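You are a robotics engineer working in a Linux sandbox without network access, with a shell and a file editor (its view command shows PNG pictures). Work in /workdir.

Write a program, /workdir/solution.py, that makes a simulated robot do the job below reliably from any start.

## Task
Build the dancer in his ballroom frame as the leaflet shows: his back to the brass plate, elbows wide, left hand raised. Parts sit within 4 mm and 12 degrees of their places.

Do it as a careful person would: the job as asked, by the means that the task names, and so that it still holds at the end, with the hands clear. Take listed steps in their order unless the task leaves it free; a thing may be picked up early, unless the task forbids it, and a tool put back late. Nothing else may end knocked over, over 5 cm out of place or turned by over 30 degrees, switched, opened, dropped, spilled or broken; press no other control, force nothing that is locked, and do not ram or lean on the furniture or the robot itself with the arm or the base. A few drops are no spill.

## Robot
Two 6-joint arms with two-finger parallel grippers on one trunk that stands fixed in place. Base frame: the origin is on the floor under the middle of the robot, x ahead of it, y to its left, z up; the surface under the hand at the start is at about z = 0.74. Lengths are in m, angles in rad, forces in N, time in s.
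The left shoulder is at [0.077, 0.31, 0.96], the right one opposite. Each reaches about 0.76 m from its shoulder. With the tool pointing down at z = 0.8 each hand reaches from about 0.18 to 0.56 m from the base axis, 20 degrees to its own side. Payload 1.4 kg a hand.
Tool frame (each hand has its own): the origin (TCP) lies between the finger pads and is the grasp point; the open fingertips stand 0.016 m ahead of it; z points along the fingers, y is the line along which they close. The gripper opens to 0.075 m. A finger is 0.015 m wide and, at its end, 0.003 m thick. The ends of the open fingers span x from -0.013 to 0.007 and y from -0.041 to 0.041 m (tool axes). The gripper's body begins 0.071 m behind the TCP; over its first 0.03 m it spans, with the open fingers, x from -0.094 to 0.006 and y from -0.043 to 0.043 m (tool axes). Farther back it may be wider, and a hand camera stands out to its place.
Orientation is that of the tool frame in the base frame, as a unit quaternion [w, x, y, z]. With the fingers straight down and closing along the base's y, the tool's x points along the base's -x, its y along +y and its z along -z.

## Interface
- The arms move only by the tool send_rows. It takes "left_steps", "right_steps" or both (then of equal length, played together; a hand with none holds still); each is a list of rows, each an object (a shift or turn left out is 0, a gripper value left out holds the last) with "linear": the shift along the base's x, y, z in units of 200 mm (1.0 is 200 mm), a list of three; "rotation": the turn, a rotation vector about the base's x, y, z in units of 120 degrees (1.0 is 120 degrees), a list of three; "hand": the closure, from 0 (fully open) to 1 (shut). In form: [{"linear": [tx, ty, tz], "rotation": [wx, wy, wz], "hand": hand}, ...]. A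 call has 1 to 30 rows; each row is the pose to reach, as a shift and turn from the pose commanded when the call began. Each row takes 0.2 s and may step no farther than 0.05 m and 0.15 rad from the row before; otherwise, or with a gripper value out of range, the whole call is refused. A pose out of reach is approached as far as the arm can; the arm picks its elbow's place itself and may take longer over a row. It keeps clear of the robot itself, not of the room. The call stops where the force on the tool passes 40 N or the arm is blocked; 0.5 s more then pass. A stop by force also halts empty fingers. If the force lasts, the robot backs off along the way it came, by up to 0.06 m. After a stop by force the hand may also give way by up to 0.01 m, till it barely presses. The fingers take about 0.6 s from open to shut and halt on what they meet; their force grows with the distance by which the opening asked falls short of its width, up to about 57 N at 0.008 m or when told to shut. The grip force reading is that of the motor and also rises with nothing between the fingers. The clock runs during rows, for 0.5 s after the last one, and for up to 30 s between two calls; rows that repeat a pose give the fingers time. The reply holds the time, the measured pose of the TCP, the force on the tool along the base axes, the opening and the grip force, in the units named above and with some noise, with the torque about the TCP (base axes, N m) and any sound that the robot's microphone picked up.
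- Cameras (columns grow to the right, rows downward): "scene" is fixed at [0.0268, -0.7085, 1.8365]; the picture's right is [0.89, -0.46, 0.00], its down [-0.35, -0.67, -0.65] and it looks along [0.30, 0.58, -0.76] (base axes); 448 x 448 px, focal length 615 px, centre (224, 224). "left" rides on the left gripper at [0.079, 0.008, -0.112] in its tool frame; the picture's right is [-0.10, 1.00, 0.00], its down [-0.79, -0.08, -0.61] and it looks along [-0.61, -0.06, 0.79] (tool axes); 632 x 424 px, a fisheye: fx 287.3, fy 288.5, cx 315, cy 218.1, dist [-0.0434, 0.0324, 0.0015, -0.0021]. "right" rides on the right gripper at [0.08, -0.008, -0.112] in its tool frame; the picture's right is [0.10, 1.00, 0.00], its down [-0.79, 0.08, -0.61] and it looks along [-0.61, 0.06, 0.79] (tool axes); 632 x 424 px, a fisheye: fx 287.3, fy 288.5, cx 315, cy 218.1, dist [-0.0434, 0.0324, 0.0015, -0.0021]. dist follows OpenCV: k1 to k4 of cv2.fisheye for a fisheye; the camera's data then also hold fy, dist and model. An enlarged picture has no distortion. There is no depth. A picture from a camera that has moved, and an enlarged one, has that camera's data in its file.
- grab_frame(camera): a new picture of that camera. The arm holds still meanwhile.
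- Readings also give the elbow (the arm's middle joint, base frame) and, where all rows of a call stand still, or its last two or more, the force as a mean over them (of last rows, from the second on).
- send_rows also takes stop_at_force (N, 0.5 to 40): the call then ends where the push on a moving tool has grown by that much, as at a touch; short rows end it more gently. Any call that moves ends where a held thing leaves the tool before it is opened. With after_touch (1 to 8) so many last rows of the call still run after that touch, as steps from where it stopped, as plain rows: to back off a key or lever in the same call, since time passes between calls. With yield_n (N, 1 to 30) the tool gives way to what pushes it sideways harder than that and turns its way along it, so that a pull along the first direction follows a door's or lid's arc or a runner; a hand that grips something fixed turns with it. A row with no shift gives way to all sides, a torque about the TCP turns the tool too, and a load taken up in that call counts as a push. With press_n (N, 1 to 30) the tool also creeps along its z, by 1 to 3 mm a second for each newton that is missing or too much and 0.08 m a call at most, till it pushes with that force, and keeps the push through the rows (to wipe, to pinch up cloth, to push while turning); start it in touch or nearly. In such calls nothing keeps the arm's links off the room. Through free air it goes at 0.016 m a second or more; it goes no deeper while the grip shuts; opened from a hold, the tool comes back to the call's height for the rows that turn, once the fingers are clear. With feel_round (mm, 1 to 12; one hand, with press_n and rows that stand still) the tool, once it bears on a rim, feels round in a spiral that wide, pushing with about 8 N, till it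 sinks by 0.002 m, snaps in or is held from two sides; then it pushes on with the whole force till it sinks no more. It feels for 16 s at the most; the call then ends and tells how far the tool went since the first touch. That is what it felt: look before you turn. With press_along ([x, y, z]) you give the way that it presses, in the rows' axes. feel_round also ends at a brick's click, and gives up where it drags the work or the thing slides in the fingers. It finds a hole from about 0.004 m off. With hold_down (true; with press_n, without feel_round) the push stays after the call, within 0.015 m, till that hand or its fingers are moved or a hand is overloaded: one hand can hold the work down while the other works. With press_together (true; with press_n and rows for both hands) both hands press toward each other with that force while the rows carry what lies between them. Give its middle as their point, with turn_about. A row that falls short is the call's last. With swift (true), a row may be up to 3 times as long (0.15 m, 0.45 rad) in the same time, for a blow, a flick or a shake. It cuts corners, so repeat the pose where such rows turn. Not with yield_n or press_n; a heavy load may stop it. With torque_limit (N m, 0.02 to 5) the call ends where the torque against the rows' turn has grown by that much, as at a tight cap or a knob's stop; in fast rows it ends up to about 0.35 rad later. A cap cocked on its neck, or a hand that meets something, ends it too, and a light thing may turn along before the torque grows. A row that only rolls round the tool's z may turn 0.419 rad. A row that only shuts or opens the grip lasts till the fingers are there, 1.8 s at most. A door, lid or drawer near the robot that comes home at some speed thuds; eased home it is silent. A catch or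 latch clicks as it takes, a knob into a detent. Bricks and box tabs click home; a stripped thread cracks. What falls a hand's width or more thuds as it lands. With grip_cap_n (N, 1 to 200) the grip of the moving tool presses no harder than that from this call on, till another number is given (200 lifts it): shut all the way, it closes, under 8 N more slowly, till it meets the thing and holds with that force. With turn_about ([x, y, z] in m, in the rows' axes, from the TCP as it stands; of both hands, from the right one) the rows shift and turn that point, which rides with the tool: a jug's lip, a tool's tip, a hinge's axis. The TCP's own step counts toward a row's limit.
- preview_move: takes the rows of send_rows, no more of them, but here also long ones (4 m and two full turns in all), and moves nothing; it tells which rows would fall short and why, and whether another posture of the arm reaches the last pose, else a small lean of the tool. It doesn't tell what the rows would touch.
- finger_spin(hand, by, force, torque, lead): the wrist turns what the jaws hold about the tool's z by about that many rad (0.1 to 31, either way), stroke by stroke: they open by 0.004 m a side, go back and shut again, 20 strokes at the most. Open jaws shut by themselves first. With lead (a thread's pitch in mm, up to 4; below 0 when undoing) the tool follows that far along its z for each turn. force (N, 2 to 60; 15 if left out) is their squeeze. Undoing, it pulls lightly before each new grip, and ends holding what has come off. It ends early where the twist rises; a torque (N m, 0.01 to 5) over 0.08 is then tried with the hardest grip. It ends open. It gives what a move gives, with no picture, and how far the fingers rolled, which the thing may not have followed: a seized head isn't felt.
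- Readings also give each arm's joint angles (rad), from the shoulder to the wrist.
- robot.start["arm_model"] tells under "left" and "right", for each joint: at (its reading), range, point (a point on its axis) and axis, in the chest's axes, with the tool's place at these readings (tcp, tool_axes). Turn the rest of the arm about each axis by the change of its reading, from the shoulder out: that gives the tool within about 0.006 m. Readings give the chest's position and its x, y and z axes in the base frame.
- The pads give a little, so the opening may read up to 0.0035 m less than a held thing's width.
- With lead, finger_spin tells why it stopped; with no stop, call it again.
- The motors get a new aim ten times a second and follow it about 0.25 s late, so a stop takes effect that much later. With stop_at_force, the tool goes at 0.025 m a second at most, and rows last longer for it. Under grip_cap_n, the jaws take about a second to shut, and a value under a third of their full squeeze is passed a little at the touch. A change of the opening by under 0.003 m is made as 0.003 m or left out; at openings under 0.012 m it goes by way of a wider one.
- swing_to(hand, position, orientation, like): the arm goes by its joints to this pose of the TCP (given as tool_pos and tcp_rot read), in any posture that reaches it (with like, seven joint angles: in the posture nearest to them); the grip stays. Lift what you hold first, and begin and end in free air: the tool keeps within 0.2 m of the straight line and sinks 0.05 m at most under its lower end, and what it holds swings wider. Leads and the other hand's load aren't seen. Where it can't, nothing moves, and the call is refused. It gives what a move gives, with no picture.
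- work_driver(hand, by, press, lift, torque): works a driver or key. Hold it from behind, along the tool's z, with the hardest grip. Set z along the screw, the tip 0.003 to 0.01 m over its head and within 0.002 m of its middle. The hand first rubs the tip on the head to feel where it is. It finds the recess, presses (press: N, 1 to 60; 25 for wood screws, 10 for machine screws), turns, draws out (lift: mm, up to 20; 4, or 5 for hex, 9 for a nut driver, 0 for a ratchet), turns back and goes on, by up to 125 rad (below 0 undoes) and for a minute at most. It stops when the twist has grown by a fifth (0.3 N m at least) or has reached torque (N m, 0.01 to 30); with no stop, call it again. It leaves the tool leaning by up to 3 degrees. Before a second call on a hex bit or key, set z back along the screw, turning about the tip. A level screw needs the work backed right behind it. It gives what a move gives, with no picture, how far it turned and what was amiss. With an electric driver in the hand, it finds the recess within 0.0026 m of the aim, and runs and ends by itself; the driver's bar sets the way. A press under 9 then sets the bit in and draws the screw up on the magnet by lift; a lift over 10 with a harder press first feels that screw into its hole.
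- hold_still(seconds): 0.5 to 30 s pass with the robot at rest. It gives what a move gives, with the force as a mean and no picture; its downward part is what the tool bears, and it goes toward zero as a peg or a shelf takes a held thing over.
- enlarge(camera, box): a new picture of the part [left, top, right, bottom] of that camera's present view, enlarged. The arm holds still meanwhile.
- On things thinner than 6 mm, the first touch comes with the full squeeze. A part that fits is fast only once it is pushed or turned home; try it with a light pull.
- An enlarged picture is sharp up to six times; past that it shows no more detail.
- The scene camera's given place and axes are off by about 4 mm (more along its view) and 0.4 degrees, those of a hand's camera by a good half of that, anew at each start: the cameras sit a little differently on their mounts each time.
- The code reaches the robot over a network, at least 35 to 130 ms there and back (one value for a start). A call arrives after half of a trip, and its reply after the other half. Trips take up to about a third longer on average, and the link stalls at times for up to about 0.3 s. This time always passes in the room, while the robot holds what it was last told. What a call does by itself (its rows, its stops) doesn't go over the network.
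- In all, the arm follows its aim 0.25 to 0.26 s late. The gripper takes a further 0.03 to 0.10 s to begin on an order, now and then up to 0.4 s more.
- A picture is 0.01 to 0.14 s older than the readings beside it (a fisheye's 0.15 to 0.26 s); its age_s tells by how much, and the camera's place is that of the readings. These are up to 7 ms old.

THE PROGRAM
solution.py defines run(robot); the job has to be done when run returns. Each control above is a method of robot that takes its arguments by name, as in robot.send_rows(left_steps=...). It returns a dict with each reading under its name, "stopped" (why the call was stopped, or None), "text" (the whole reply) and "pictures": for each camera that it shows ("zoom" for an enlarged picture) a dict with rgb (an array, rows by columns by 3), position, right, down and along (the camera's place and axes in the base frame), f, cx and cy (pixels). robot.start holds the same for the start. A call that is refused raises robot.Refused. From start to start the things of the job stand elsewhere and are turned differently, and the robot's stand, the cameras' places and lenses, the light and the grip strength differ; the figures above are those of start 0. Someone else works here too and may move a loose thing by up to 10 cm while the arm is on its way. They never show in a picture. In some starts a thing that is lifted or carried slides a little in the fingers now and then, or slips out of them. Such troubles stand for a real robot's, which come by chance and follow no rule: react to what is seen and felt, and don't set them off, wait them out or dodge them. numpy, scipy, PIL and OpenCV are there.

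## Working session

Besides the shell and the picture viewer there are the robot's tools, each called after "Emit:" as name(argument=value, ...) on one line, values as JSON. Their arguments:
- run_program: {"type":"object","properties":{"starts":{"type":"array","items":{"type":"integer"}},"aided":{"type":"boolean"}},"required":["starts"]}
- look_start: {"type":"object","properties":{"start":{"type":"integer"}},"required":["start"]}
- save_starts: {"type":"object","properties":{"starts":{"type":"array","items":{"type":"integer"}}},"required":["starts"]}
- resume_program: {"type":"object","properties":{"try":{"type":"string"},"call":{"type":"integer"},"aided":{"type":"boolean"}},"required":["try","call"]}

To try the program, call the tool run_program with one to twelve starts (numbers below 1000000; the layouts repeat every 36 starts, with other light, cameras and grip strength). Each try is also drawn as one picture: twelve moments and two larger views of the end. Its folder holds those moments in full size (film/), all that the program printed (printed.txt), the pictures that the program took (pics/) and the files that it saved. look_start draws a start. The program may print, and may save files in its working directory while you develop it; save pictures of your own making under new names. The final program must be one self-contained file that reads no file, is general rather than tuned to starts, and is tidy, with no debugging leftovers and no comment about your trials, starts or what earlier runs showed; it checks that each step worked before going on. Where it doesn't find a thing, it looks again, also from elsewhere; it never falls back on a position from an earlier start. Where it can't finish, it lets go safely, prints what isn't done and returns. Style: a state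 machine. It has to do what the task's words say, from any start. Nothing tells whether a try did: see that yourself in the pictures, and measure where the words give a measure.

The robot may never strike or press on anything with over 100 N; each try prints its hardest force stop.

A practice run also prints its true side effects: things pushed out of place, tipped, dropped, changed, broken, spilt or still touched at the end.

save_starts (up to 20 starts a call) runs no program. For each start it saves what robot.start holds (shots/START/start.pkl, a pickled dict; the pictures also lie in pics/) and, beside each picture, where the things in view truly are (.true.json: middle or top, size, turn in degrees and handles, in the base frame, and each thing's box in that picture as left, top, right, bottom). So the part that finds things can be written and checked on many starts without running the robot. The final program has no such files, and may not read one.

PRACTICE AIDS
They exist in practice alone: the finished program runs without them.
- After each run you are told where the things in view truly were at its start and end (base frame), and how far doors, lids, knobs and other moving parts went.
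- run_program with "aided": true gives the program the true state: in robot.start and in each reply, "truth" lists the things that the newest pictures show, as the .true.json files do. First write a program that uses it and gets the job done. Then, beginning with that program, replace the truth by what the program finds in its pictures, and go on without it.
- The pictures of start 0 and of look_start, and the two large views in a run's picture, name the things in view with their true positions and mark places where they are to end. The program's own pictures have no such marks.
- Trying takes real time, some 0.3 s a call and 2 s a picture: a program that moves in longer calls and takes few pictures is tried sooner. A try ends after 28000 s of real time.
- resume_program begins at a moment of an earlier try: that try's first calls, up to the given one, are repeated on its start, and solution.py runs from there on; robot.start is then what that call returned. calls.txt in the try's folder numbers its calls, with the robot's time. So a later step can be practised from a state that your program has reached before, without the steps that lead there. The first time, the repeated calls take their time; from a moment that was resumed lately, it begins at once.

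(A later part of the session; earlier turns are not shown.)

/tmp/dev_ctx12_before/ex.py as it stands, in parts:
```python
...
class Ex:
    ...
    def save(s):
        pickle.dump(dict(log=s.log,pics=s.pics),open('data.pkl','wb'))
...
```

Emit:
run_program(starts=[8,9,10,11,12,13,14,17])

```text
start 8: the program ran to its end; ended at 3662 s after 2091 calls; force stops 0; side effects: none; picture: runs/037_start8/film.png
truly, at the start (base frame, m): figure plinth middle [0.37, 0.218, 0.822], turned -5.0 degrees; toy shoe middle [0.279, 0.389, 0.754], turned 113.0 degrees; toy shoe middle [0.346, -0.008, 0.755], turned -168.0 degrees; pelvis block middle [0.544, 0.352, 0.785], turned -105.0 degrees; chest block middle [0.54, -0.025, 0.795], turned -90.0 degrees; waist ring middle [0.318, 0.592, 0.745], turned 43.0 degrees; waist ring middle [0.597, -0.21, 0.745], turned 51.0 degrees; left scapula middle [0.457, 0.378, 0.775], turned -90.0 degrees; right scapula middle [0.459, 0.024, 0.754], turned -97.0 degrees; upper arm middle [0.377, 0.322, 0.749], turned -4.0 degrees; upper arm middle [0.395, 0.005, 0.757], turned -73.0 degrees; raised forearm middle [0.479, 0.438, 0.777], turned -119.0 degrees; level forearm middle [0.402, -0.216, 0.749], turned -39.0 degrees; raised hand middle [0.409, 0.579, 0.758], turned -129.0 degrees; level hand middle [0.312, -0.117, 0.759], turned 97.0 degrees; neck ring middle [0.453, 0.522, 0.753], turned 18.0 degrees
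truly, at the end (base frame, m): figure plinth middle [0.37, 0.218, 0.822], turned -5.0 degrees; toy shoe middle [0.354, 0.225, 0.765], turned -5.0 degrees; toy shoe middle [0.387, 0.222, 0.765], turned -5.0 degrees; pelvis block middle [0.37, 0.211, 0.927], turned -5.0 degrees; chest block middle [0.37, 0.21, 0.988], turned 175.0 degrees; waist ring middle [0.37, 0.211, 0.925], turned -5.0 degrees; waist ring middle [0.37, 0.211, 0.936], turned 175.0 degrees; left scapula middle [0.394, 0.216, 0.972], turned 177.0 degrees; right scapula middle [0.347, 0.221, 0.972], turned 175.0 degrees; upper arm middle [0.312, 0.209, 1.0], turned -170.0 degrees; upper arm middle [0.426, 0.198, 1.0], turned -20.0 degrees; raised forearm middle [0.459, 0.186, 1.029], turned -20.0 degrees; level forearm middle [0.287, 0.181, 0.998], turned -80.0 degrees; raised hand middle [0.467, 0.179, 1.067], turned -21.0 degrees; level hand middle [0.294, 0.142, 0.998], turned -80.0 degrees; neck ring middle [0.369, 0.21, 1.015], turned -6.0 degrees

start 9: the program ran to its end; ended at 3515 s after 1823 calls; force stops 0; side effects: none; picture: runs/037_start9/film.png
truly, at the start (base frame, m): figure plinth middle [0.401, 0.078, 0.822], turned 153.0 degrees; toy shoe middle [0.334, 0.284, 0.755], turned 127.0 degrees; toy shoe middle [0.279, -0.08, 0.752], turned -172.0 degrees; pelvis block middle [0.552, 0.262, 0.785], turned -103.0 degrees; chest block middle [0.556, -0.106, 0.795], turned 21.0 degrees; waist ring middle [0.376, 0.45, 0.752], turned 16.0 degrees; waist ring middle [0.289, -0.186, 0.753], turned -167.0 degrees; left scapula middle [0.313, 0.22, 0.746], turned 68.0 degrees; right scapula middle [0.457, -0.118, 0.775], turned -90.0 degrees; upper arm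 middle [0.426, 0.269, 0.757], turned -63.0 degrees; upper arm middle [0.388, -0.127, 0.757], turned -90.0 degrees; raised forearm middle [0.434, 0.384, 0.777], turned -77.0 degrees; level forearm middle [0.347, -0.274, 0.757], turned -35.0 degrees; raised hand middle [0.5, 0.383, 0.766], turned 75.0 degrees; level hand middle [0.254, -0.274, 0.751], turned 29.0 degrees; neck ring middle [0.464, 0.435, 0.753], turned 23.0 degrees
truly, at the end (base frame, m): figure plinth middle [0.401, 0.079, 0.822], turned 153.0 degrees; toy shoe middle [0.384, 0.081, 0.765], turned 153.0 degrees; toy shoe middle [0.413, 0.066, 0.765], turned 153.0 degrees; pelvis block middle [0.404, 0.085, 0.927], turned 153.0 degrees; chest block middle [0.404, 0.085, 0.988], turned -27.0 degrees; waist ring middle [0.404, 0.086, 0.936], turned 153.0 degrees; waist ring middle [0.404, 0.085, 0.925], turned 152.0 degrees; left scapula middle [0.379, 0.089, 0.972], turned -27.0 degrees; right scapula middle [0.422, 0.067, 0.972], turned -27.0 degrees; upper arm middle [0.459, 0.066, 1.0], turned -12.0 degrees; upper arm middle [0.356, 0.118, 1.0], turned 138.0 degrees; raised forearm middle [0.33, 0.141, 1.029], turned 138.0 degrees; level forearm middle [0.492, 0.084, 0.998], turned 79.0 degrees; raised hand middle [0.325, 0.15, 1.067], turned 137.0 degrees; level hand middle [0.5, 0.122, 0.998], turned 79.0 degrees; neck ring middle [0.404, 0.086, 1.015], turned 64.0 degrees

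start 10: the program ran to its end; ended at 3510 s after 1994 calls; force stops 0; side effects: none; picture: runs/037_start10/film.png
truly, at the start (base frame, m): figure plinth middle [0.338, 0.073, 0.822], turned 48.0 degrees; toy shoe middle [0.226, 0.316, 0.753], turned -100.0 degrees; toy shoe middle [0.276, -0.087, 0.755], turned -173.0 degrees; pelvis block middle [0.54, 0.299, 0.782], turned 36.0 degrees; chest block middle [0.497, -0.115, 0.795], turned 110.0 degrees; waist ring middle [0.268, 0.389, 0.753], turned -53.0 degrees; waist ring middle [0.307, -0.221, 0.753], turned 32.0 degrees; left scapula middle [0.443, 0.191, 0.746], turned -169.0 degrees; right scapula middle [0.407, -0.118, 0.775], turned -90.0 degrees; upper arm middle [0.311, 0.271, 0.757], turned 93.0 degrees; upper arm middle [0.344, -0.108, 0.757], turned -105.0 degrees; raised forearm middle [0.355, 0.494, 0.769], turned 167.0 degrees; level forearm middle [0.396, -0.269, 0.757], turned -173.0 degrees; raised hand middle [0.457, 0.451, 0.758], turned -51.0 degrees; level hand middle [0.223, -0.267, 0.752], turned 144.0 degrees; neck ring middle [0.403, 0.477, 0.745], turned -21.0 degrees
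truly, at the end (base frame, m): figure plinth middle [0.335, 0.075, 0.822], turned 49.0 degrees; toy shoe middle [0.32, 0.066, 0.765], turned 49.0 degrees; toy shoe middle [0.342, 0.091, 0.765], turned 49.0 degrees; pelvis block middle [0.341, 0.07, 0.927], turned 49.0 degrees; chest block middle [0.341, 0.07, 0.988], turned 50.0 degrees; waist ring middle [0.341, 0.07, 0.936], turned 48.0 degrees; waist ring middle [0.341, 0.07, 0.925], turned 50.0 degrees; left scapula middle [0.332, 0.047, 0.972], turned 50.0 degrees; right scapula middle [0.363, 0.083, 0.972], turned 51.0 degrees; upper arm middle [0.372, 0.119, 1.0], turned 65.0 degrees; upper arm middle [0.299, 0.03, 1.0], turned -145.0 degrees; raised forearm middle [0.27, 0.01, 1.029], turned -145.0 degrees; level forearm middle [0.363, 0.155, 0.998], turned 155.0 degrees; raised hand middle [0.26, 0.007, 1.067], turned -147.0 degrees; level hand middle [0.327, 0.171, 0.998], turned 155.0 degrees; neck ring middle [0.341, 0.07, 1.015], turned -128.0 degrees

start 11: the program ran to its end; ended at 2991 s after 1653 calls; force stops 0; side effects: none; picture: runs/037_start11/film.png
truly, at the start (base frame, m): figure plinth middle [0.477, 0.169, 0.822], turned -156.0 degrees; toy shoe middle [0.371, 0.37, 0.755], turned -90.0 degrees; toy shoe middle [0.387, -0.023, 0.755], turned 159.0 degrees; pelvis block middle [0.638, 0.416, 0.782], turned -54.0 degrees; chest block middle [0.599, -0.035, 0.795], turned 38.0 degrees; waist ring middle [0.351, 0.487, 0.753], turned 77.0 degrees; waist ring middle [0.417, -0.11, 0.753], turned 175.0 degrees; left scapula middle [0.467, 0.281, 0.746], turned -171.0 degrees; right scapula middle [0.509, 0.064, 0.746], turned -14.0 degrees; upper arm middle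 [0.438, 0.393, 0.757], turned 90.0 degrees; upper arm middle [0.438, -0.027, 0.757], turned -90.0 degrees; raised forearm middle [0.483, 0.555, 0.769], turned -57.0 degrees; level forearm middle [0.524, -0.169, 0.757], turned -157.0 degrees; raised hand middle [0.53, 0.501, 0.766], turned 132.0 degrees; level hand middle [0.327, -0.198, 0.751], turned -7.0 degrees; neck ring middle [0.534, 0.457, 0.753], turned -122.0 degrees
truly, at the end (base frame, m): figure plinth middle [0.477, 0.169, 0.822], turned -156.0 degrees; toy shoe middle [0.494, 0.171, 0.765], turned -156.0 degrees; toy shoe middle [0.465, 0.157, 0.765], turned -156.0 degrees; pelvis block middle [0.474, 0.176, 0.927], turned -156.0 degrees; chest block middle [0.474, 0.176, 0.988], turned 25.0 degrees; waist ring middle [0.474, 0.176, 0.925], turned 26.0 degrees; waist ring middle [0.474, 0.176, 0.936], turned -155.0 degrees; left scapula middle [0.456, 0.159, 0.972], turned 27.0 degrees; right scapula middle [0.499, 0.178, 0.972], turned 24.0 degrees; upper arm middle [0.419, 0.159, 1.0], turned -170.0 degrees; upper arm middle [0.523, 0.206, 1.0], turned 40.0 degrees; raised forearm middle [0.385, 0.153, 1.029], turned -171.0 degrees; level forearm middle [0.531, 0.243, 0.997], turned 130.0 degrees; raised hand middle [0.375, 0.155, 1.067], turned -172.0 degrees; level hand middle [0.505, 0.273, 0.997], turned 130.0 degrees; neck ring middle [0.474, 0.176, 1.015], turned -155.0 degrees

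start 12: the program ran to its end; ended at 2703 s after 1486 calls; force stops 0; side effects: none; picture: runs/037_start12/film.png
truly, at the start (base frame, m): figure plinth middle [0.415, 0.2, 0.822], turned 119.0 degrees; toy shoe middle [0.581, 0.521, 0.752], turned -179.0 degrees; toy shoe middle [0.298, -0.032, 0.755], turned -47.0 degrees; pelvis block middle [0.563, 0.364, 0.785], turned 7.0 degrees; chest block middle [0.535, -0.025, 0.795], turned -90.0 degrees; waist ring middle [0.385, 0.471, 0.753], turned 38.0 degrees; waist ring middle [0.325, -0.214, 0.745], turned -135.0 degrees; left scapula middle [0.457, 0.378, 0.775], turned -90.0 degrees; right scapula middle [0.433, -0.004, 0.766], turned -144.0 degrees; upper arm middle [0.388, 0.392, 0.757], turned 90.0 degrees; upper arm middle [0.383, -0.027, 0.757], turned -90.0 degrees; raised forearm middle [0.465, 0.589, 0.769], turned 48.0 degrees; level forearm middle [0.599, -0.151, 0.75], turned 117.0 degrees; raised hand middle [0.376, 0.543, 0.766], turned -54.0 degrees; level hand middle [0.302, -0.099, 0.759], turned 165.0 degrees; neck ring middle [0.465, 0.539, 0.753], turned 64.0 degrees
truly, at the end (base frame, m): figure plinth middle [0.415, 0.2, 0.822], turned 119.0 degrees; toy shoe middle [0.418, 0.183, 0.765], turned 118.0 degrees; toy shoe middle [0.402, 0.212, 0.765], turned 121.0 degrees; pelvis block middle [0.421, 0.204, 0.927], turned -61.0 degrees; chest block middle [0.421, 0.204, 0.988], turned 119.0 degrees; waist ring middle [0.421, 0.204, 0.925], turned -62.0 degrees; waist ring middle [0.421, 0.204, 0.936], turned -59.0 degrees; left scapula middle [0.44, 0.187, 0.972], turned 118.0 degrees; right scapula middle [0.417, 0.229, 0.972], turned 119.0 degrees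; upper arm middle [0.387, 0.251, 1.0], turned 134.0 degrees; upper arm middle [0.443, 0.15, 1.0], turned -76.0 degrees; raised forearm middle [0.451, 0.116, 1.029], turned -76.0 degrees; level forearm middle [0.35, 0.255, 0.998], turned -136.0 degrees; raised hand middle [0.45, 0.105, 1.067], turned -76.0 degrees; level hand middle [0.322, 0.228, 0.998], turned -136.0 degrees; neck ring middle [0.421, 0.204, 1.015], turned 119.0 degrees

start 13: the program ran to its end; ended at 3519 s after 1911 calls; force stops 0; side effects: none; picture: runs/037_start13/film.png
truly, at the start (base frame, m): figure plinth middle [0.413, 0.138, 0.822], turned 2.0 degrees; toy shoe middle [0.378, 0.286, 0.755], turned -96.0 degrees; toy shoe middle [0.38, -0.063, 0.755], turned 65.0 degrees; pelvis block middle [0.586, 0.344, 0.785], turned 15.0 degrees; chest block middle [0.59, -0.075, 0.795], turned -90.0 degrees; waist ring middle [0.36, 0.436, 0.753], turned -30.0 degrees; waist ring middle [0.317, -0.1, 0.745], turned 98.0 degrees; left scapula middle [0.527, 0.271, 0.745], turned -114.0 degrees; right scapula middle [0.518, -0.006, 0.745], turned -66.0 degrees; upper arm middle [0.449, 0.343, 0.757], turned 90.0 degrees; upper arm middle [0.438, -0.077, 0.757], turned -90.0 degrees; raised forearm middle [0.449, 0.544, 0.769], turned 144.0 degrees; level forearm middle [0.449, -0.226, 0.757], turned -89.0 degrees; raised hand middle [0.357, 0.487, 0.766], turned -84.0 degrees; level hand middle [0.345, -0.249, 0.751], turned -13.0 degrees; neck ring middle [0.481, 0.479, 0.753], turned -137.0 degrees
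truly, at the end (base frame, m): figure plinth middle [0.413, 0.138, 0.822], turned 2.0 degrees; toy shoe middle [0.396, 0.143, 0.765], turned 2.0 degrees; toy shoe middle [0.429, 0.144, 0.765], turned 2.0 degrees; pelvis block middle [0.413, 0.131, 0.927], turned 2.0 degrees; chest block middle [0.413, 0.131, 0.988], turned 1.0 degrees; waist ring middle [0.414, 0.13, 0.925], turned 1.0 degrees; waist ring middle [0.414, 0.13, 0.936], turned 1.0 degrees; left scapula middle [0.39, 0.122, 0.972], turned 2.0 degrees; right scapula middle [0.437, 0.123, 0.972], turned 1.0 degrees; upper arm middle [0.356, 0.136, 1.0], turned 166.0 degrees; upper arm middle [0.471, 0.139, 1.0], turned 16.0 degrees; raised forearm middle [0.322, 0.145, 1.029], turned 166.0 degrees; level forearm middle [0.491, 0.17, 0.998], turned 107.0 degrees; raised hand middle [0.313, 0.15, 1.067], turned 166.0 degrees; level hand middle [0.48, 0.208, 0.998], turned 107.0 degrees; neck ring middle [0.413, 0.131, 1.015], turned -179.0 degrees

start 14: the program ran to its end; ended at 3496 s after 1903 calls; force stops 0; side effects: none; picture: runs/037_start14/film.png
truly, at the start (base frame, m): figure plinth middle [0.471, 0.132, 0.822], turned 2.0 degrees; toy shoe middle [0.371, 0.32, 0.755], turned -90.0 degrees; toy shoe middle [0.384, -0.017, 0.753], turned 166.0 degrees; pelvis block middle [0.606, 0.301, 0.785], turned -128.0 degrees; chest block middle [0.59, -0.075, 0.795], turned -90.0 degrees; waist ring middle [0.384, 0.385, 0.753], turned 142.0 degrees; waist ring middle [0.431, -0.27, 0.745], turned 160.0 degrees; left scapula middle [0.458, 0.337, 0.754], turned 143.0 degrees; right scapula middle [0.536, -0.004, 0.758], turned 124.0 degrees; upper arm middle [0.412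, 0.241, 0.749], turned 159.0 degrees; upper arm middle [0.43, -0.086, 0.757], turned 160.0 degrees; raised forearm middle [0.449, 0.542, 0.769], turned -13.0 degrees; level forearm middle [0.544, -0.194, 0.757], turned -99.0 degrees; raised hand middle [0.472, 0.421, 0.766], turned -97.0 degrees; level hand middle [0.5, -0.26, 0.751], turned -32.0 degrees; neck ring middle [0.554, 0.529, 0.745], turned -133.0 degrees
truly, at the end (base frame, m): figure plinth middle [0.471, 0.132, 0.822], turned 2.0 degrees; toy shoe middle [0.487, 0.138, 0.765], turned 3.0 degrees; toy shoe middle [0.454, 0.136, 0.765], turned 3.0 degrees; pelvis block middle [0.472, 0.124, 0.927], turned -178.0 degrees; chest block middle [0.472, 0.124, 0.988], turned -179.0 degrees; waist ring middle [0.472, 0.124, 0.925], turned -178.0 degrees; waist ring middle [0.471, 0.124, 0.936], turned -179.0 degrees; left scapula middle [0.495, 0.133, 0.972], turned -177.0 degrees; right scapula middle [0.448, 0.132, 0.972], turned -179.0 degrees; upper arm middle [0.414, 0.116, 1.0], turned -164.0 degrees; upper arm middle [0.529, 0.118, 1.0], turned -14.0 degrees; raised forearm middle [0.563, 0.11, 1.029], turned -14.0 degrees; level forearm middle [0.394, 0.085, 0.998], turned -74.0 degrees; raised hand middle [0.572, 0.104, 1.067], turned -14.0 degrees; level hand middle [0.404, 0.047, 0.998], turned -74.0 degrees; neck ring middle [0.471, 0.124, 1.015], turned -179.0 degrees

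start 17: the program ran to its end; ended at 3650 s after 2042 calls; force stops 0; side effects: none; picture: runs/037_start17/film.png
truly, at the start (base frame, m): figure plinth middle [0.351, 0.141, 0.822], turned 50.0 degrees; toy shoe middle [0.244, 0.323, 0.747], turned 89.0 degrees; toy shoe middle [0.211, 0.033, 0.753], turned 16.0 degrees; pelvis block middle [0.425, 0.314, 0.78], turned -5.0 degrees; chest block middle [0.555, -0.008, 0.757], turned 95.0 degrees; waist ring middle [0.266, 0.522, 0.753], turned 83.0 degrees; waist ring middle [0.363, -0.182, 0.753], turned -69.0 degrees; left scapula middle [0.341, 0.316, 0.745], turned -109.0 degrees; right scapula middle [0.357, -0.018, 0.775], turned -90.0 degrees; upper arm middle [0.288, 0.392, 0.757], turned 90.0 degrees; upper arm middle [0.288, -0.027, 0.757], turned -90.0 degrees; raised forearm middle [0.176, 0.601, 0.749], turned 20.0 degrees; level forearm middle [0.345, -0.102, 0.757], turned 1.0 degrees; raised hand middle [0.255, 0.582, 0.758], turned -70.0 degrees; level hand middle [0.186, -0.217, 0.751], turned -167.0 degrees; neck ring middle [0.349, 0.532, 0.753], turned -19.0 degrees
truly, at the end (base frame, m): figure plinth middle [0.351, 0.141, 0.822], turned 50.0 degrees; toy shoe middle [0.336, 0.132, 0.765], turned 51.0 degrees; toy shoe middle [0.357, 0.157, 0.765], turned 50.0 degrees; pelvis block middle [0.357, 0.136, 0.927], turned -129.0 degrees; chest block middle [0.356, 0.136, 0.988], turned 53.0 degrees; waist ring middle [0.357, 0.136, 0.925], turned 52.0 degrees; waist ring middle [0.357, 0.136, 0.936], turned 52.0 degrees; left scapula middle [0.349, 0.113, 0.972], turned 54.0 degrees; right scapula middle [0.378, 0.15, 0.972], turned 53.0 degrees; upper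 arm middle [0.386, 0.186, 1.0], turned 68.0 degrees; upper arm middle [0.316, 0.095, 1.0], turned -142.0 degrees; raised forearm middle [0.289, 0.074, 1.029], turned -144.0 degrees; level forearm middle [0.375, 0.222, 0.997], turned 158.0 degrees; raised hand middle [0.28, 0.072, 1.067], turned -144.0 degrees; level hand middle [0.338, 0.237, 0.997], turned 158.0 degrees; neck ring middle [0.356, 0.136, 1.015], turned -37.0 degrees
```

```bash
cd /workdir; for s in 8 9 10 11 12 13 14 17; do echo "== $s"; grep -v '^ \|^\[\|^[0-9]' runs/037_start$s/log.txt | cut -c1-140; done; head -5 runs/037_start8/log.txt; ls runs/037_start8 runs/037_start8/film
```

```text
== 8
right upper arm: the part is not where it was
raised hand: the part is not to be seen in the fingers
raised hand: the part is not to be seen in the fingers
raised hand: the fingers missed the part
raised hand: the part is not where it was
level hand: the part or its peg is not where it should be
The dancer is built.
== 9
level hand: no way is known to bring the part to its peg
level hand: no way is known to bring the part to its peg
level hand: no way is known to bring the part to its peg
The dancer is built.
== 10
pelvis: the part or its peg is not where it should be
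pelvis: the part or its peg is not where it should be
pelvis: the part or its peg is not where it should be
pelvis: the part or its peg is not where it should be
pelvis: the part or its peg is not where it should be
pelvis: the part or its peg is not where it should be
pelvis: the part or its peg is not where it should be
The dancer is built.
== 11
The dancer is built.
== 12
raised hand: no free way for the right arm
The dancer is built.
== 13
pelvis: the left arm stopped short: stopped in row 6 (left hand): the held thing left the tool; the commanded pose is now the measured one
pelvis: the part or its peg is not where it should be
pelvis: the part sticks on its peg
The dancer is built.
== 14
left shoe: the hole does not find the peg
pelvis: the part or its peg is not where it should be
pelvis: the part or its peg is not where it should be
pelvis: the part or its peg is not where it should be
The dancer is built.
== 17
right scapula: the hole does not find the peg
left upper arm: the right arm stopped short: stopped in row 5 (right hand): the held thing left the tool; the commanded pose is now the meas
right upper arm: the part or its peg is not where it should be
level hand: the part or its peg is not where it should be
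The dancer is built.
[0 t=0 real=0 cpu=0 mem=99] SURVEY left shoe 
   anchor left 1 47 0.60 0.60 [14.  1.]
   anchor left 0 44 0.54 0.54 [ 1.9 -3.4]
   anchor right 0 47 0.49 0.54 [ 0. -0.]
   anchor right 0 42 0.46 0.33 [15.1 -1.6]
runs/037_start8:
calls.txt
ck
film
film.png
glides.txt
log.txt
pics
printed.txt
replies.pkl
solution.py
start.pkl
v

runs/037_start8/film:
00_0s.png
01_77s.png
02_189s.png
03_305s.png
04_595s.png
05_910s.png
06_1248s.png
07_1708s.png
08_2336s.png
09_2735s.png
10_3196s.png
11_3662s.png
```

View /workdir/runs/037_start8/film.png

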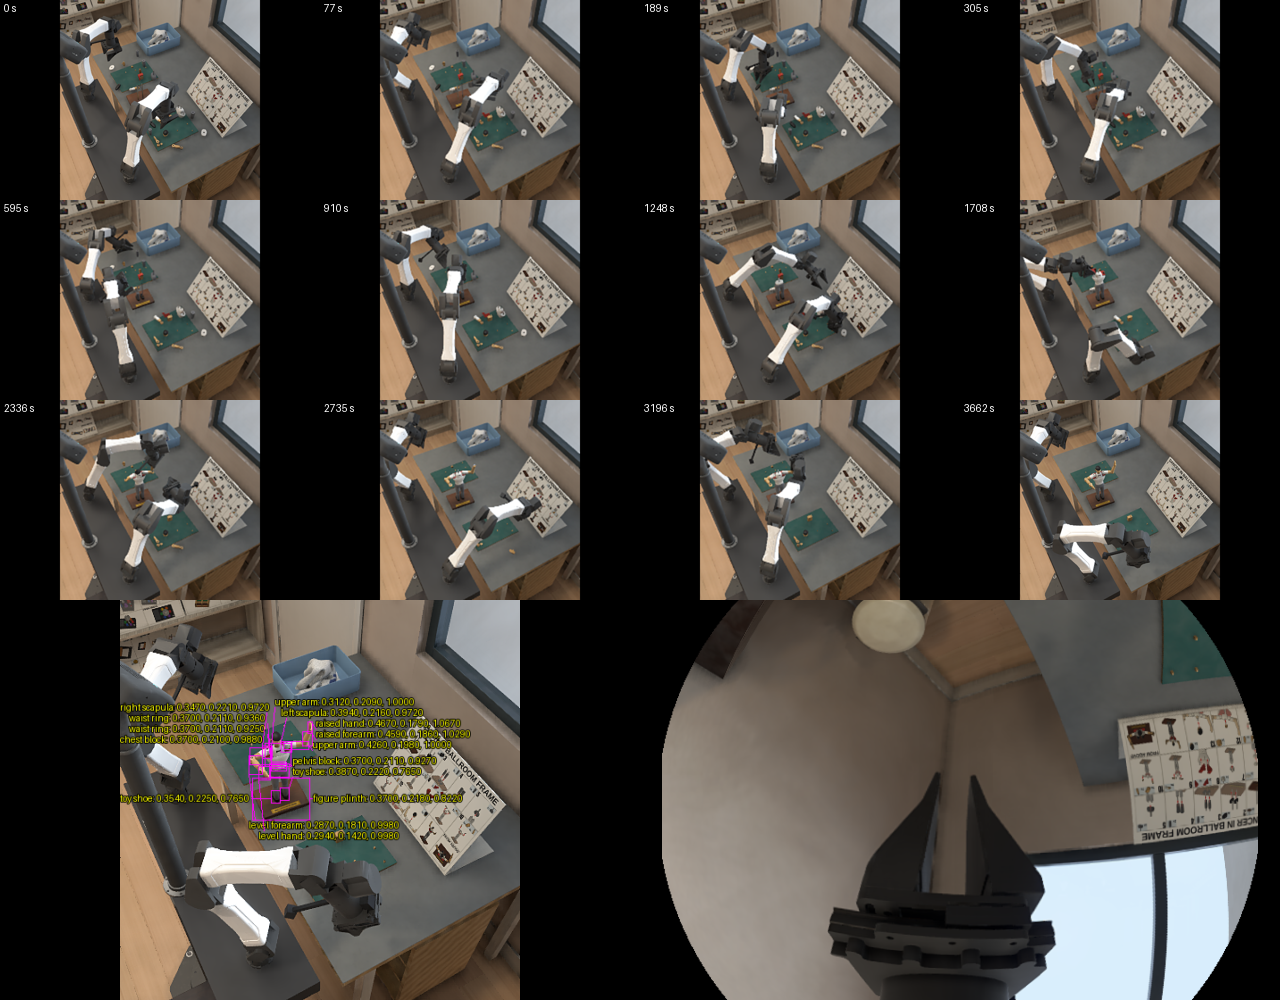

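```bash
cd /workdir/dev; cat d_parts.py; sed -n 1,140p k_plan.py
```

```text
from c_vision import *


# ---------------------------------------------------------------- the kit (mm)
# A part's origin is the lower mouth of its hole, and z runs up the hole.

def disc(x, low):
    return lathe(WOOD, [(low, 8.55), (low + 2.2, 9.7), (low + 6.7, 9.7), (low + 8.9, 8.55)], (x, 0), count=20)


def bore(height, angle=0, half=3.05):
    return hole((0, 0), height, 1, angle, half), hole((0, 0), 0, -1, angle, half)


def scapula(side):
    outline = rounded([(-21, 4.85), (-17.4, -27.3), (6.7, -2.3), (6.75, 4.85)], 3) * [side, 1]
    return Shape(Piece([ring(outline, y, axis=1) for y in (-26.3, -22.5)], RED),
                 block(RED, (-9.7, 9.7), (-22.5, 9.55), (0, 7.8)), *bore(7.8, 15 * side))


def bow_tie(side):
    outline = np.array([(0.5, 58.3), (7.8, 55.1), (7.8, 63.5), (0.5, 60.3)]) * [side, 1]
    return Piece([ring(outline, y, axis=1) for y in (13.3, 15.8)], BLACK)


SHAPES = {
    'shoe': Shape(
        loft(BLACK, [(0, 10.2, 25.6, 0, 12.85), (5, 10.5, 25.6, 0, 12.85), (9, 10.25, 25.1, 0, 12.7),
                     (14, 9, 14.1, 0, 2.15)], 2.6, count=28), *bore(14)),
    'shin': Shape(lathe(GREY, [(0, 7.9), (17, 9.05), (32, 10.3), (45, 10.4), (58, 9.05)], count=20), *bore(58)),
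    'thigh': Shape(lathe(GREY, [(0, 9.65), (18, 11.9), (32, 12.75), (46, 13.45), (59, 12.6)], count=20), *bore(59)),
    'pelvis': Shape(
        loft(GREY, [(0, 28.3, 14.7), (6, 31, 18), (14, 31.2, 18.55), (22, 29.1, 18.1), (30, 24.55, 16.1)], 2.64, count=28),
        peg((0, 0), 30, 74, half=4), hole((-16.65, 0), 0, -1), hole((16.65, 0), 0, -1)),
    'waist ring': Shape(
        loft(WHITE, [(0, 23.9, 15.9), (1.5, 24.5, 16.55), (9.5, 24.5, 16.55), (11, 23.9, 15.9)], 2.35, count=28),
        *bore(11, half=4.05)),
    'chest': Shape(
        loft(WHITE, [(0, 24.35, 16.3), (12, 30.65, 18.85), (26, 36.9, 20.5), (36, 40, 20), (42, 40.7, 18.05)], 2.7, count=28),
        loft(WHITE, [(42, 19.1, 17.6), (55, 19.1, 15.9), (63, 17.7, 13.35), (67.8, 11.4, 9.8)], 2.7),
        bow_tie(-1), bow_tie(1), block(BLACK, (-1, 1), (-21, -19), (17, 38)), peg((0, 0), 67.8, 93.8),
        peg((-30.7, 0), 42, 65.9, -15), peg((30.7, 0), 42, 65.9, 15), hole((0, 0), 0, -1, half=4.05)),
    'left scapula': scapula(-1),
    'right scapula': scapula(1),
    'upper arm': Shape(
        lathe(WHITE, [(0, 8.05), (4, 10.65), (9, 10.95), (14, 10.65), (18, 8.05)], count=20),
        loft(WHITE, [(6.3, 9, 8.9, 0, 9), (18, 10.75, 9, 0, 9), (27.8, 10.2, 9, 0, 9)], 2.75, axis=0, count=20),
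        loft(WOOD, [(27.8, 9.5, 9, 0, 9), (44.85, 8, 8.9, 0, 9)], 2.75, axis=0, count=20),
        block(WOOD, (44.85, 48.5), (-5.9, 5.9), (1, 8.4)), disc(55.5, 0), peg((55.5, 0), 8.9, 17.3), *bore(18)),
    'raised forearm': Shape(
        loft(WOOD, [(0, 8.5, 8.5), (4, 9.6, 9.6), (16, 9.5, 9.5, 2.2, 0), (33, 8.7, 8.7, 6.4, 0),
                    (50, 7.05, 7.05, 11.4, 0)], count=20), peg((11.4, 0), 50, 58.9), hole((0, 0), 0, -1)),
    'level forearm': Shape(
        disc(0, 0), block(WOOD, (7, 10.7), (-5.85, 5.85), (0.5, 8.4)),
        loft(WOOD, [(10.7, 7.8, 8.85), (20, 8.6, 8.85), (30, 8.15, 8.85), (36.9, 6.7, 8.85)], 2.9, axis=0, count=20),
        block(WOOD, (36.9, 40.4), (-5.85, 5.85), (-8.4, -0.5)), disc(47.45, -8.9), peg((47.45, 0), 0, 8.4), *bore(8.9)),
    'raised hand': Shape(
        loft(WOOD, [(0, 7.05, 7.05), (8, 7.1, 8.9), (17, 5.6, 10), (28, 4, 9.45), (37, 2.6, 5.35)], count=20),
        stick(WOOD, (0, -5.6, 11.3), (0, -14.4, 21), (3.2, 2.55)), hole((0, 0), 0, -1)),
    'level hand': Shape(
        disc(0, 0), block(WOOD, (7, 11.7), (-5.9, 5.9), (0.5, 8)),
        loft(WOOD, [(10.7, 5.2, 7.5, 0, 1.6), (19, 4.95, 9.9, 0, 1.6), (27, 4.4, 9.7, 0, 1.6), (34, 3.6, 8.7, 0, 1.6),
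                    (39.9, 2.65, 5.2, 0, 1.6)], axis=0, count=16),
        stick(WOOD, (15.5, 0, 7), (25, 0, 13.6), (3.4, 2.7)), *bore(8.9)),
    'neck ring': Shape(lathe(WOOD, [(0, 8.5), (11.1, 7.6)], count=20), *bore(11.1)),
    'head': Shape(
        loft(WOOD, [(0, 7, 8, 0, 0.8), (6, 11.25, 13.2, 0, 0.8), (14, 14.2, 16.5), (22, 15.15, 17.5, 0, -0.6),
                    (27, 15.35, 17.65, 0, -0.6)], count=20),
        loft(BLACK, [(27, 15.4, 17.7), (32, 14.7, 16.85), (38.4, 11.05, 13.35), (41.4, 6.7, 8.25), (42.4, 2.5, 3)],
             at=(0, -0.6), count=20),
        loft(BLACK, [(12.3, 10.6, 10.5), (20, 15, 13), (27, 15.5, 12.9)], at=(0, -5.3), count=20),
        stick(WOOD, (0, 17.4, 13), (0, 15, 21), (2.4, 1.5), 8), hole((0, 0), 0, -1)),
}

PLINTH_HALF, PLINTH_HEIGHT = np.array([80, 62.5]) * MM, 16 * MM
PLINTH = Shape(
    Piece([ring(square(80 - inset, 62.5 - inset), z)
           for z, inset in ((0, 1.8), (0.6, 0.5), (1.8, 0), (14.2, 0), (15.5, 0.5), (16, 1.8))], BROWN),
    *[peg((x, -7.5), 16, 164, tip=(1.25, 2.8)) for x in (-16.65, 16.65)],
    Mark(ring(square(50.5, 8.75), 16.8, (0, -49.25)), EZ, PRINT, BRASS))


# ---------------------------------------------------------------- the table (mm, from the point between its two mats)

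def stands(side):
    """The wooden stands on a mat, on which the kit is packed."""
    pegs = [(29.6, 39.9, 8), (109.8, 84.9, 8), (109.8, 27.9, 8), (34.9, -54.7, 45.9)]
    pieces = [block(WOOD, (14.4, 43.3), sorted((-63.5 * side, -46.25 * side)), (8, 45.9))]
    if side > 0:
        pegs.append((-42.2, 54.9, 8))
    else:
        pegs.append((-125.2, 74.8, 21.3))
        pieces += [lathe(WOOD, [(8, 7.9), (21.3, 7.9)], (-125.2, -74.8), count=16),
                   block(WOOD, (-109.3, -97.3), (-80.8, -68.8), (8, 13.7))]
    return Shape(*pieces, *[peg((x, y * side), z, z + 7, half=2.65, colour=WOOD, tip=(1.3, 2)) for x, y, z in pegs])


TABLE_HEIGHT, MAT_HEIGHT = 0.74, 8 * MM
TABLE_LOW, TABLE_HIGH = np.array([-0.195, -0.61]), np.array([0.604, 0.61])
MAT_HALF, MAT_OFFSET = np.array([0.1445, 0.1046]), 0.26
MAT = Shape(Piece([ring(square(*MAT_HALF / MM - inset), z) for z, inset in ((0, 0), (7.9, 0), (8, 0.1))], GREEN))
MAT.colours[MAT.edges[:, 0, 2] == 0] = STEEL    # its sides aren't green
STANDS = [stands(1), stands(-1)]
BASKET = Shape(block(BLUE, (183, 481), (396, 603), (0, 88)), block(WHITE, (220, 450), (420, 580), (88, 135)))
LEAFLET = Shape(Piece([ring([(0, 1), (2, 1), (155, 263), (153, 263)], y, axis=1) for y in (-211.7, 211.7)], PAPER),
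                block(PAPER, (2, 190), (-211.7, 211.7), (0, 2), seen=False))


# ---------------------------------------------------------------- the robot (mm; the hand in tool axes)

def finger(side, tip):
    """One finger, measured from its pad."""
    sections = [(tip, -5.4, 6.4, -0.3, 2.4), (-12.6, -28, 6.6, 0.5, 6.8), (-38, -51.4, 6.4, 2.3, 17.6),
                (-51, -66, 6.5, 3, 22.8), (-63, -92, 7, 4.2, 23.2)]
    return Shape(*hollowed([[(back, side * inner, z), (front, side * inner, z), (front, side * outer, z),
                             (back, side * outer, z)] for z, back, front, inner, outer in sections], BLACK))


FINGERS = {side: finger(side, 13.4) for side in (1, -1)}
SOLID_FINGERS = {side: finger(side, 15) for side in (1, -1)}
PALM = Shape(block(BLACK, (-94, 6), (-44, 44), (-90, -63)), lathe(BLACK, [(-195, 30), (-90, 30)], (-44, 0), count=12),
             block(BLACK, (-94, -66), (-17, 17), (-114, -90)),
             block(BLACK, (-20, 76), (-11, 11), (-132, -116)), block(BLACK, (72, 104), (-21, 21), (-138, -104)))
RAILS = Shape(block(BLACK, (-94, 7), (-62, 62), (-92, -62)))
HAND_ROOM = Shape(block(BLACK, (-60, 10), (-55, 55), (-63, 20)))
WIDEST, EMPTY = 75 * MM, 0.7 * MM    # the fingers' openings
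BEAM = Shape(block(BLACK, (-80, 163), (-434, 434), (794, 860)), block(BLACK, (-75, -10), (-30, 30), (860, 1400)))
# Balls that cover an arm: link, centre in the link's axes, radius.
BALLS = [(0, (0, 0, -60), 50), (1, (0, 0, 0), 55), (1, (0, 0, 65), 45), (1, (0, 0, 130), 45), (1, (0, 0, 195), 48),
         (2, (0, 0, 0), 55), (2, (20, 0, 50), 50), (2, (80, 0, 60), 45), (2, (135, 0, 60), 42), (2, (190, 0, 60), 42),
         (3, (0, 0, 0), 45), (3, (74, 0, 65), 45), (3, (35, 0, 40), 40)]
from j_find import *


# ---------------------------------------------------------------- the leaflet's steps

RING_FLIP = pose(about(0, np.pi), 11 * MM * EZ)    # a waist ring is the same either way up


class Step:
    """One part goes down on a peg. Its seat (mm, degrees) is given in the axes of the thing that bears the peg."""

    def __init__(self, name, kind, bearer, seat, yaw, peg_length, turns=1):
        self.name, self.kind, self.bearer, self.length = name, kind, bearer, peg_length * MM
        self.seat = pose(about(2, yaw * DEG), np.multiply(seat, MM))
        self.seats = self.seat @ pose(about(2, np.arange(turns) * 2 * np.pi / turns))
        if kind == 'waist ring':
            self.seats = np.concatenate([self.seats, self.seats @ RING_FLIP])

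    def locks(self, step):
        """Whether this step's part keeps that of another step from coming off."""
        apart = self.seat[:3, 3] - step.seat[:3, 3]
        return self.bearer == step.name or (self.bearer == step.bearer and apart[2] > 0 and abs(apart[0]) < 20 * MM)


STEPS = [
    *[Step(f'{side} {kind}', kind, 'plinth', (x, -7.5, z), 0, 164 - z, turns)
      for kind, z, turns in (('shoe', 17, 1), ('shin', 30.7, 4), ('thigh', 90.1, 4)) for side, x in (('left', -16.65), ('right', 16.65))],
    Step('pelvis', 'pelvis', 'plinth', (0, -7.5, 149.5), 0, 14.5, 2),
    Step('lower waist ring', 'waist ring', 'pelvis', (0, 0, 30), 0, 44, 2),
    Step('upper waist ring', 'waist ring', 'pelvis', (0, 0, 40.9), 0, 33.1, 2),
    Step('chest', 'chest', 'pelvis', (0, 0, 51.2), 0, 22.8),
    Step('left scapula', 'left scapula', 'chest', (-30.7, 0, 42), 0, 23.9),
    Step('right scapula', 'right scapula', 'chest', (30.7, 0, 42), 0, 23.9),
    Step('left upper arm', 'upper arm', 'chest', (-30.7, 0, 49.8), 165, 16.1),
    Step('right upper arm', 'upper arm', 'chest', (30.7, 0, 49.8), 15, 16.1),
    Step('raised forearm', 'raised forearm', 'left upper arm', (55.5, 0, 8.9), 0, 8.4),
    Step('level forearm', 'level forearm', 'right upper arm', (55.5, 0, 8.9), 90, 8.4),
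    Step('raised hand', 'raised hand', 'raised forearm', (11.4, 0, 49.7), 0, 9.2),
    Step('level hand', 'level hand', 'level forearm', (47.45, 0, -0.8), 0, 9.2),
    Step('neck ring', 'neck ring', 'chest', (0, 0, 67.8), 0, 26, 4),
    Step('head', 'head', 'chest', (0, 0, 78), 0, 15.8),
]


# ---------------------------------------------------------------- grips

def around(axis=EZ, start=EX, angles=range(0, 180, 15)):
    """Lines across an axis, at these angles (degrees) from a start."""
    axes = frame(axis, start)
    return [np.cos(angle * DEG) * axes[:, 0] + np.sin(angle * DEG) * axes[:, 1] for angle in angles]


ROLLED, SWUNG = around(EX, EY, (0, 15, 30, 45, 68, 90, 112, 135, 150, 165)), around(EZ, EY, range(-45, 46, 15))
# Where each part may be pinched: a point (mm), the lines along which the fingers close, and a cost.
PINCHES = {
    'shoe': [((0, 3, 6.5), [EX], 0), ((0, 14, 6), [EX], 0.1), ((0, 12.85, 5), [EY], 1.5), ((0, 8, 7), [EZ], 1)],
    'shin': [((0, 0, 33), around(), 0.1), ((0, 0, 44), around(), 0)],
    'thigh': [((0, 0, 34), around(), 0.2), ((0, 0, 46), around(), 0)],
    'pelvis': [((0, 0, 15), [EY], 0), ((0, 0, 13), [EX], 0.8), ((0, 0, 48), [EX, EY], 0.2), ((0, 0, 62), [EX, EY], 0.4)],
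    'waist ring': [((0, 0, 5.5), [EY], 0), ((0, 0, 5.5), [EX], 0.5), ((14, 0, 5.5), [EZ], 0.5), ((-14, 0, 5.5), [EZ], 0.5)],
    'chest': [((0, 0, 29), [EY], 0), ((0, 0, 50), [EY], 0.5), ((0, 0, 80), [EX, EY], 0.3), ((0, 0, 86), [EX, EY], 0.4),
              ((0, 0, 11), [EX], 2), *[((x * 30.7, 0, 59), around(angles=(15 * x, 90 + 15 * x)), 1.5) for x in (-1, 1)],
              *[((x, y, 21), [EZ], 1.5) for x in (-22, 22) for y in (-8, 8)]],
    'upper arm': [((0, 0, 9), SWUNG, 0.4), ((19, 0, 9), ROLLED, 0)],
    'raised forearm': [((1.5, 0, 12), around(), 0.3), ((4.2, 0, 24), around((1, 0, 4)), 0), ((7.5, 0, 37), around((1, 0, 3.5)), 0.3)],
    'level forearm': [((0, 0, 4.5), SWUNG, 0.4), ((22, 0, 0), ROLLED, 0)],
    'raised hand': [((0, 0, 7), around(angles=range(-30, 31, 15)), 0.1), ((0, 0, 20), [EX], 0.3), ((0, 0, 27), [EY], 0.6)],
    'level hand': [((0, 0, 5), SWUNG, 0.3), ((20, 0, 1.6), [EY], 0), ((26, 0, 3), [EY], 0.3), ((32, 0, 1.6), [EZ], 1.2), ((0, 0, 4.5), [EZ], 0.5)],
    'neck ring': [((0, 0, 5.5), around(), 0), ((0, 0, 7.5), around(), 0.3), ((0, 0, 5.5), [EZ], 1)],
    'head': [((0, -0.6, 26), around(), 0)],
}
for _side, _kind in ((-1, 'left scapula'), (1, 'right scapula')):
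    PINCHES[_kind] = [((0, -14, 3.9), [EX], 0), ((0, -2, 3.9), [EX], 0), ((0, -8, 3.9), [EY], 0.1), ((0, -12, 3.9), [EZ], 0.5),
                      ((-15 * _side, -24.4, -14), [EY], 0.8), ((-17 * _side, -24.4, 1), [EY], 0.8)]
# Where on the pads (tool axes, mm) the pinched point may lie, and a cost.
PADS = [((0, 0, 3), 0), ((0, 0, 8), 0.15), ((0, 0, 11.5), 0.5), ((3.5, 0, 11), 0.7), ((-3.5, 0, 11), 0.7)]


def backed(tools, distance):
    return shifted(tools, -distance * tools[..., :3, 2])


class Grips:
    """Ways to hold a part: the tool's poses in the part's axes, the widths between the pads, costs, and how far the
    fingers open. A grip that is already taken is known better than one that is planned, and gets some leeway."""

    def __init__(self, shape, found):
        columns = [np.array(column) for column in zip(*found)]
        alone, (poses, widths, _, _) = Space([(shape, np.eye(4))]), columns
        clear = np.min([alone.hand_clear(backed(poses, d), widths + 5 * MM, 3 * MM) for d in (0, 0.01, 0.02)], 0)
        self.poses, self.widths, self.costs, play = (column[(clear > 0.5 * MM) & (widths < WIDEST - 5 * MM)] for column in columns)
        self.openings, self.leeways = np.minimum(self.widths + play, WIDEST), np.zeros(len(self.poses))

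    def plus(self, **more):
        joined = copy.copy(self)
        for name, values in more.items():
            setattr(joined, name, np.concatenate([getattr(self, name), values]))
        return joined

    def and_taken(self, arm):
        """These grips, and last the one in which an arm holds the part."""
        width = arm.opening + 1 * MM
        return self.plus(poses=[inverse(arm.held.T)], widths=[width], costs=[0], openings=[min(width + 13 * MM, WIDEST)], leeways=[2 * MM])


def bite(points, T):
    """Closes the pads of a tool on the points of a part. Gives the tool's pose, the width, which points each pad
    meets, and how far the two places are from lying opposite each other."""
    local = apply(inverse(T), points)
    k = np.flatnonzero((np.abs(local[:, 0]) < 6.4 * MM) & (np.abs(local[:, 2] - 3 * MM) < 10.4 * MM))
    if len(k) < 10:
        return T, 0, (k, k), np.inf
    y = local[k, 1]
    met = k[y < y.min() + 0.5 * MM], k[y > y.max() - 0.5 * MM]
    a, b = (local[side, ::2] for side in met)
    askew = np.linalg.norm(np.maximum(a.min(0) - b.max(0), b.min(0) - a.max(0)).clip(0)) / (np.ptp(y) + 1e-6)
    return shifted(T, T[:3, 1] * (y.min() + y.max()) / 2), np.ptp(y), met, askew


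def slant(normals, line):
    return np.arccos(min(abs(unit(normals.sum(0)) @ line), 1))


def pinch(shape, centre, line, cost, pads):
    """The grips of one pinch. Slanted faces cost more, and so do pads that don't bear opposite each other, since they turn the part."""
    points, normals, _ = shape.skin(1.2 * MM)
    along = (points - centre) @ line
    near = np.linalg.norm(points - centre - along[:, None] * line, axis=1) < 3 * MM
    near &= np.abs(along) < (36 * MM if np.abs(along[near]).min() > 4.5 * MM else 5 * MM)
    ends = along[near].min(), along[near].max()
    cost += min(max(slant(normals[near & (np.abs(along - end) < 2 * MM)], line) for end in ends) / (20 * DEG), 1.2) ** 2
    points = points[(along > ends[0] - 3 * MM) & (along < ends[1] + 3 * MM)]
    across = frame(line, EZ if abs(line[2]) < 0.9 else EX)[:, [1, 2, 0]] @ about(1, np.arange(24) * 15 * DEG)
    rotations = np.concatenate([across, across @ about(2, np.pi)])
    for pad, more in pads:
        for T in pose(rotations, centre - rotations @ pad * MM):
            T, width, _, askew = bite(points, T)
            yield T, width, cost + more + min(askew / 0.2, 1.6) ** 2, 13 * MM
```

```bash
cd /workdir; python - <<'EOF'
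from PIL import Image
import glob
ims=[]
for s in (8,9,10,11,12,13,14,17):
    f=sorted(glob.glob(f'runs/037_start{s}/film/11_*'))[0]
    im=Image.open(f); print(im.size)
    w,h=im.size
    ims.append(im.crop((int(w*.25),int(h*.2),int(w*.75),int(h*.7))).resize((400,400),Image.LANCZOS))
o=Image.new('RGB',(1600,800))
for i,im in enumerate(ims): o.paste(im,(i%4*400,i//4*400))
o.save('pics/t.png')
EOF
```

```text
(640, 400)
(640, 400)
(640, 400)
(640, 400)
(640, 400)
(640, 400)
(640, 400)
(640, 400)
```

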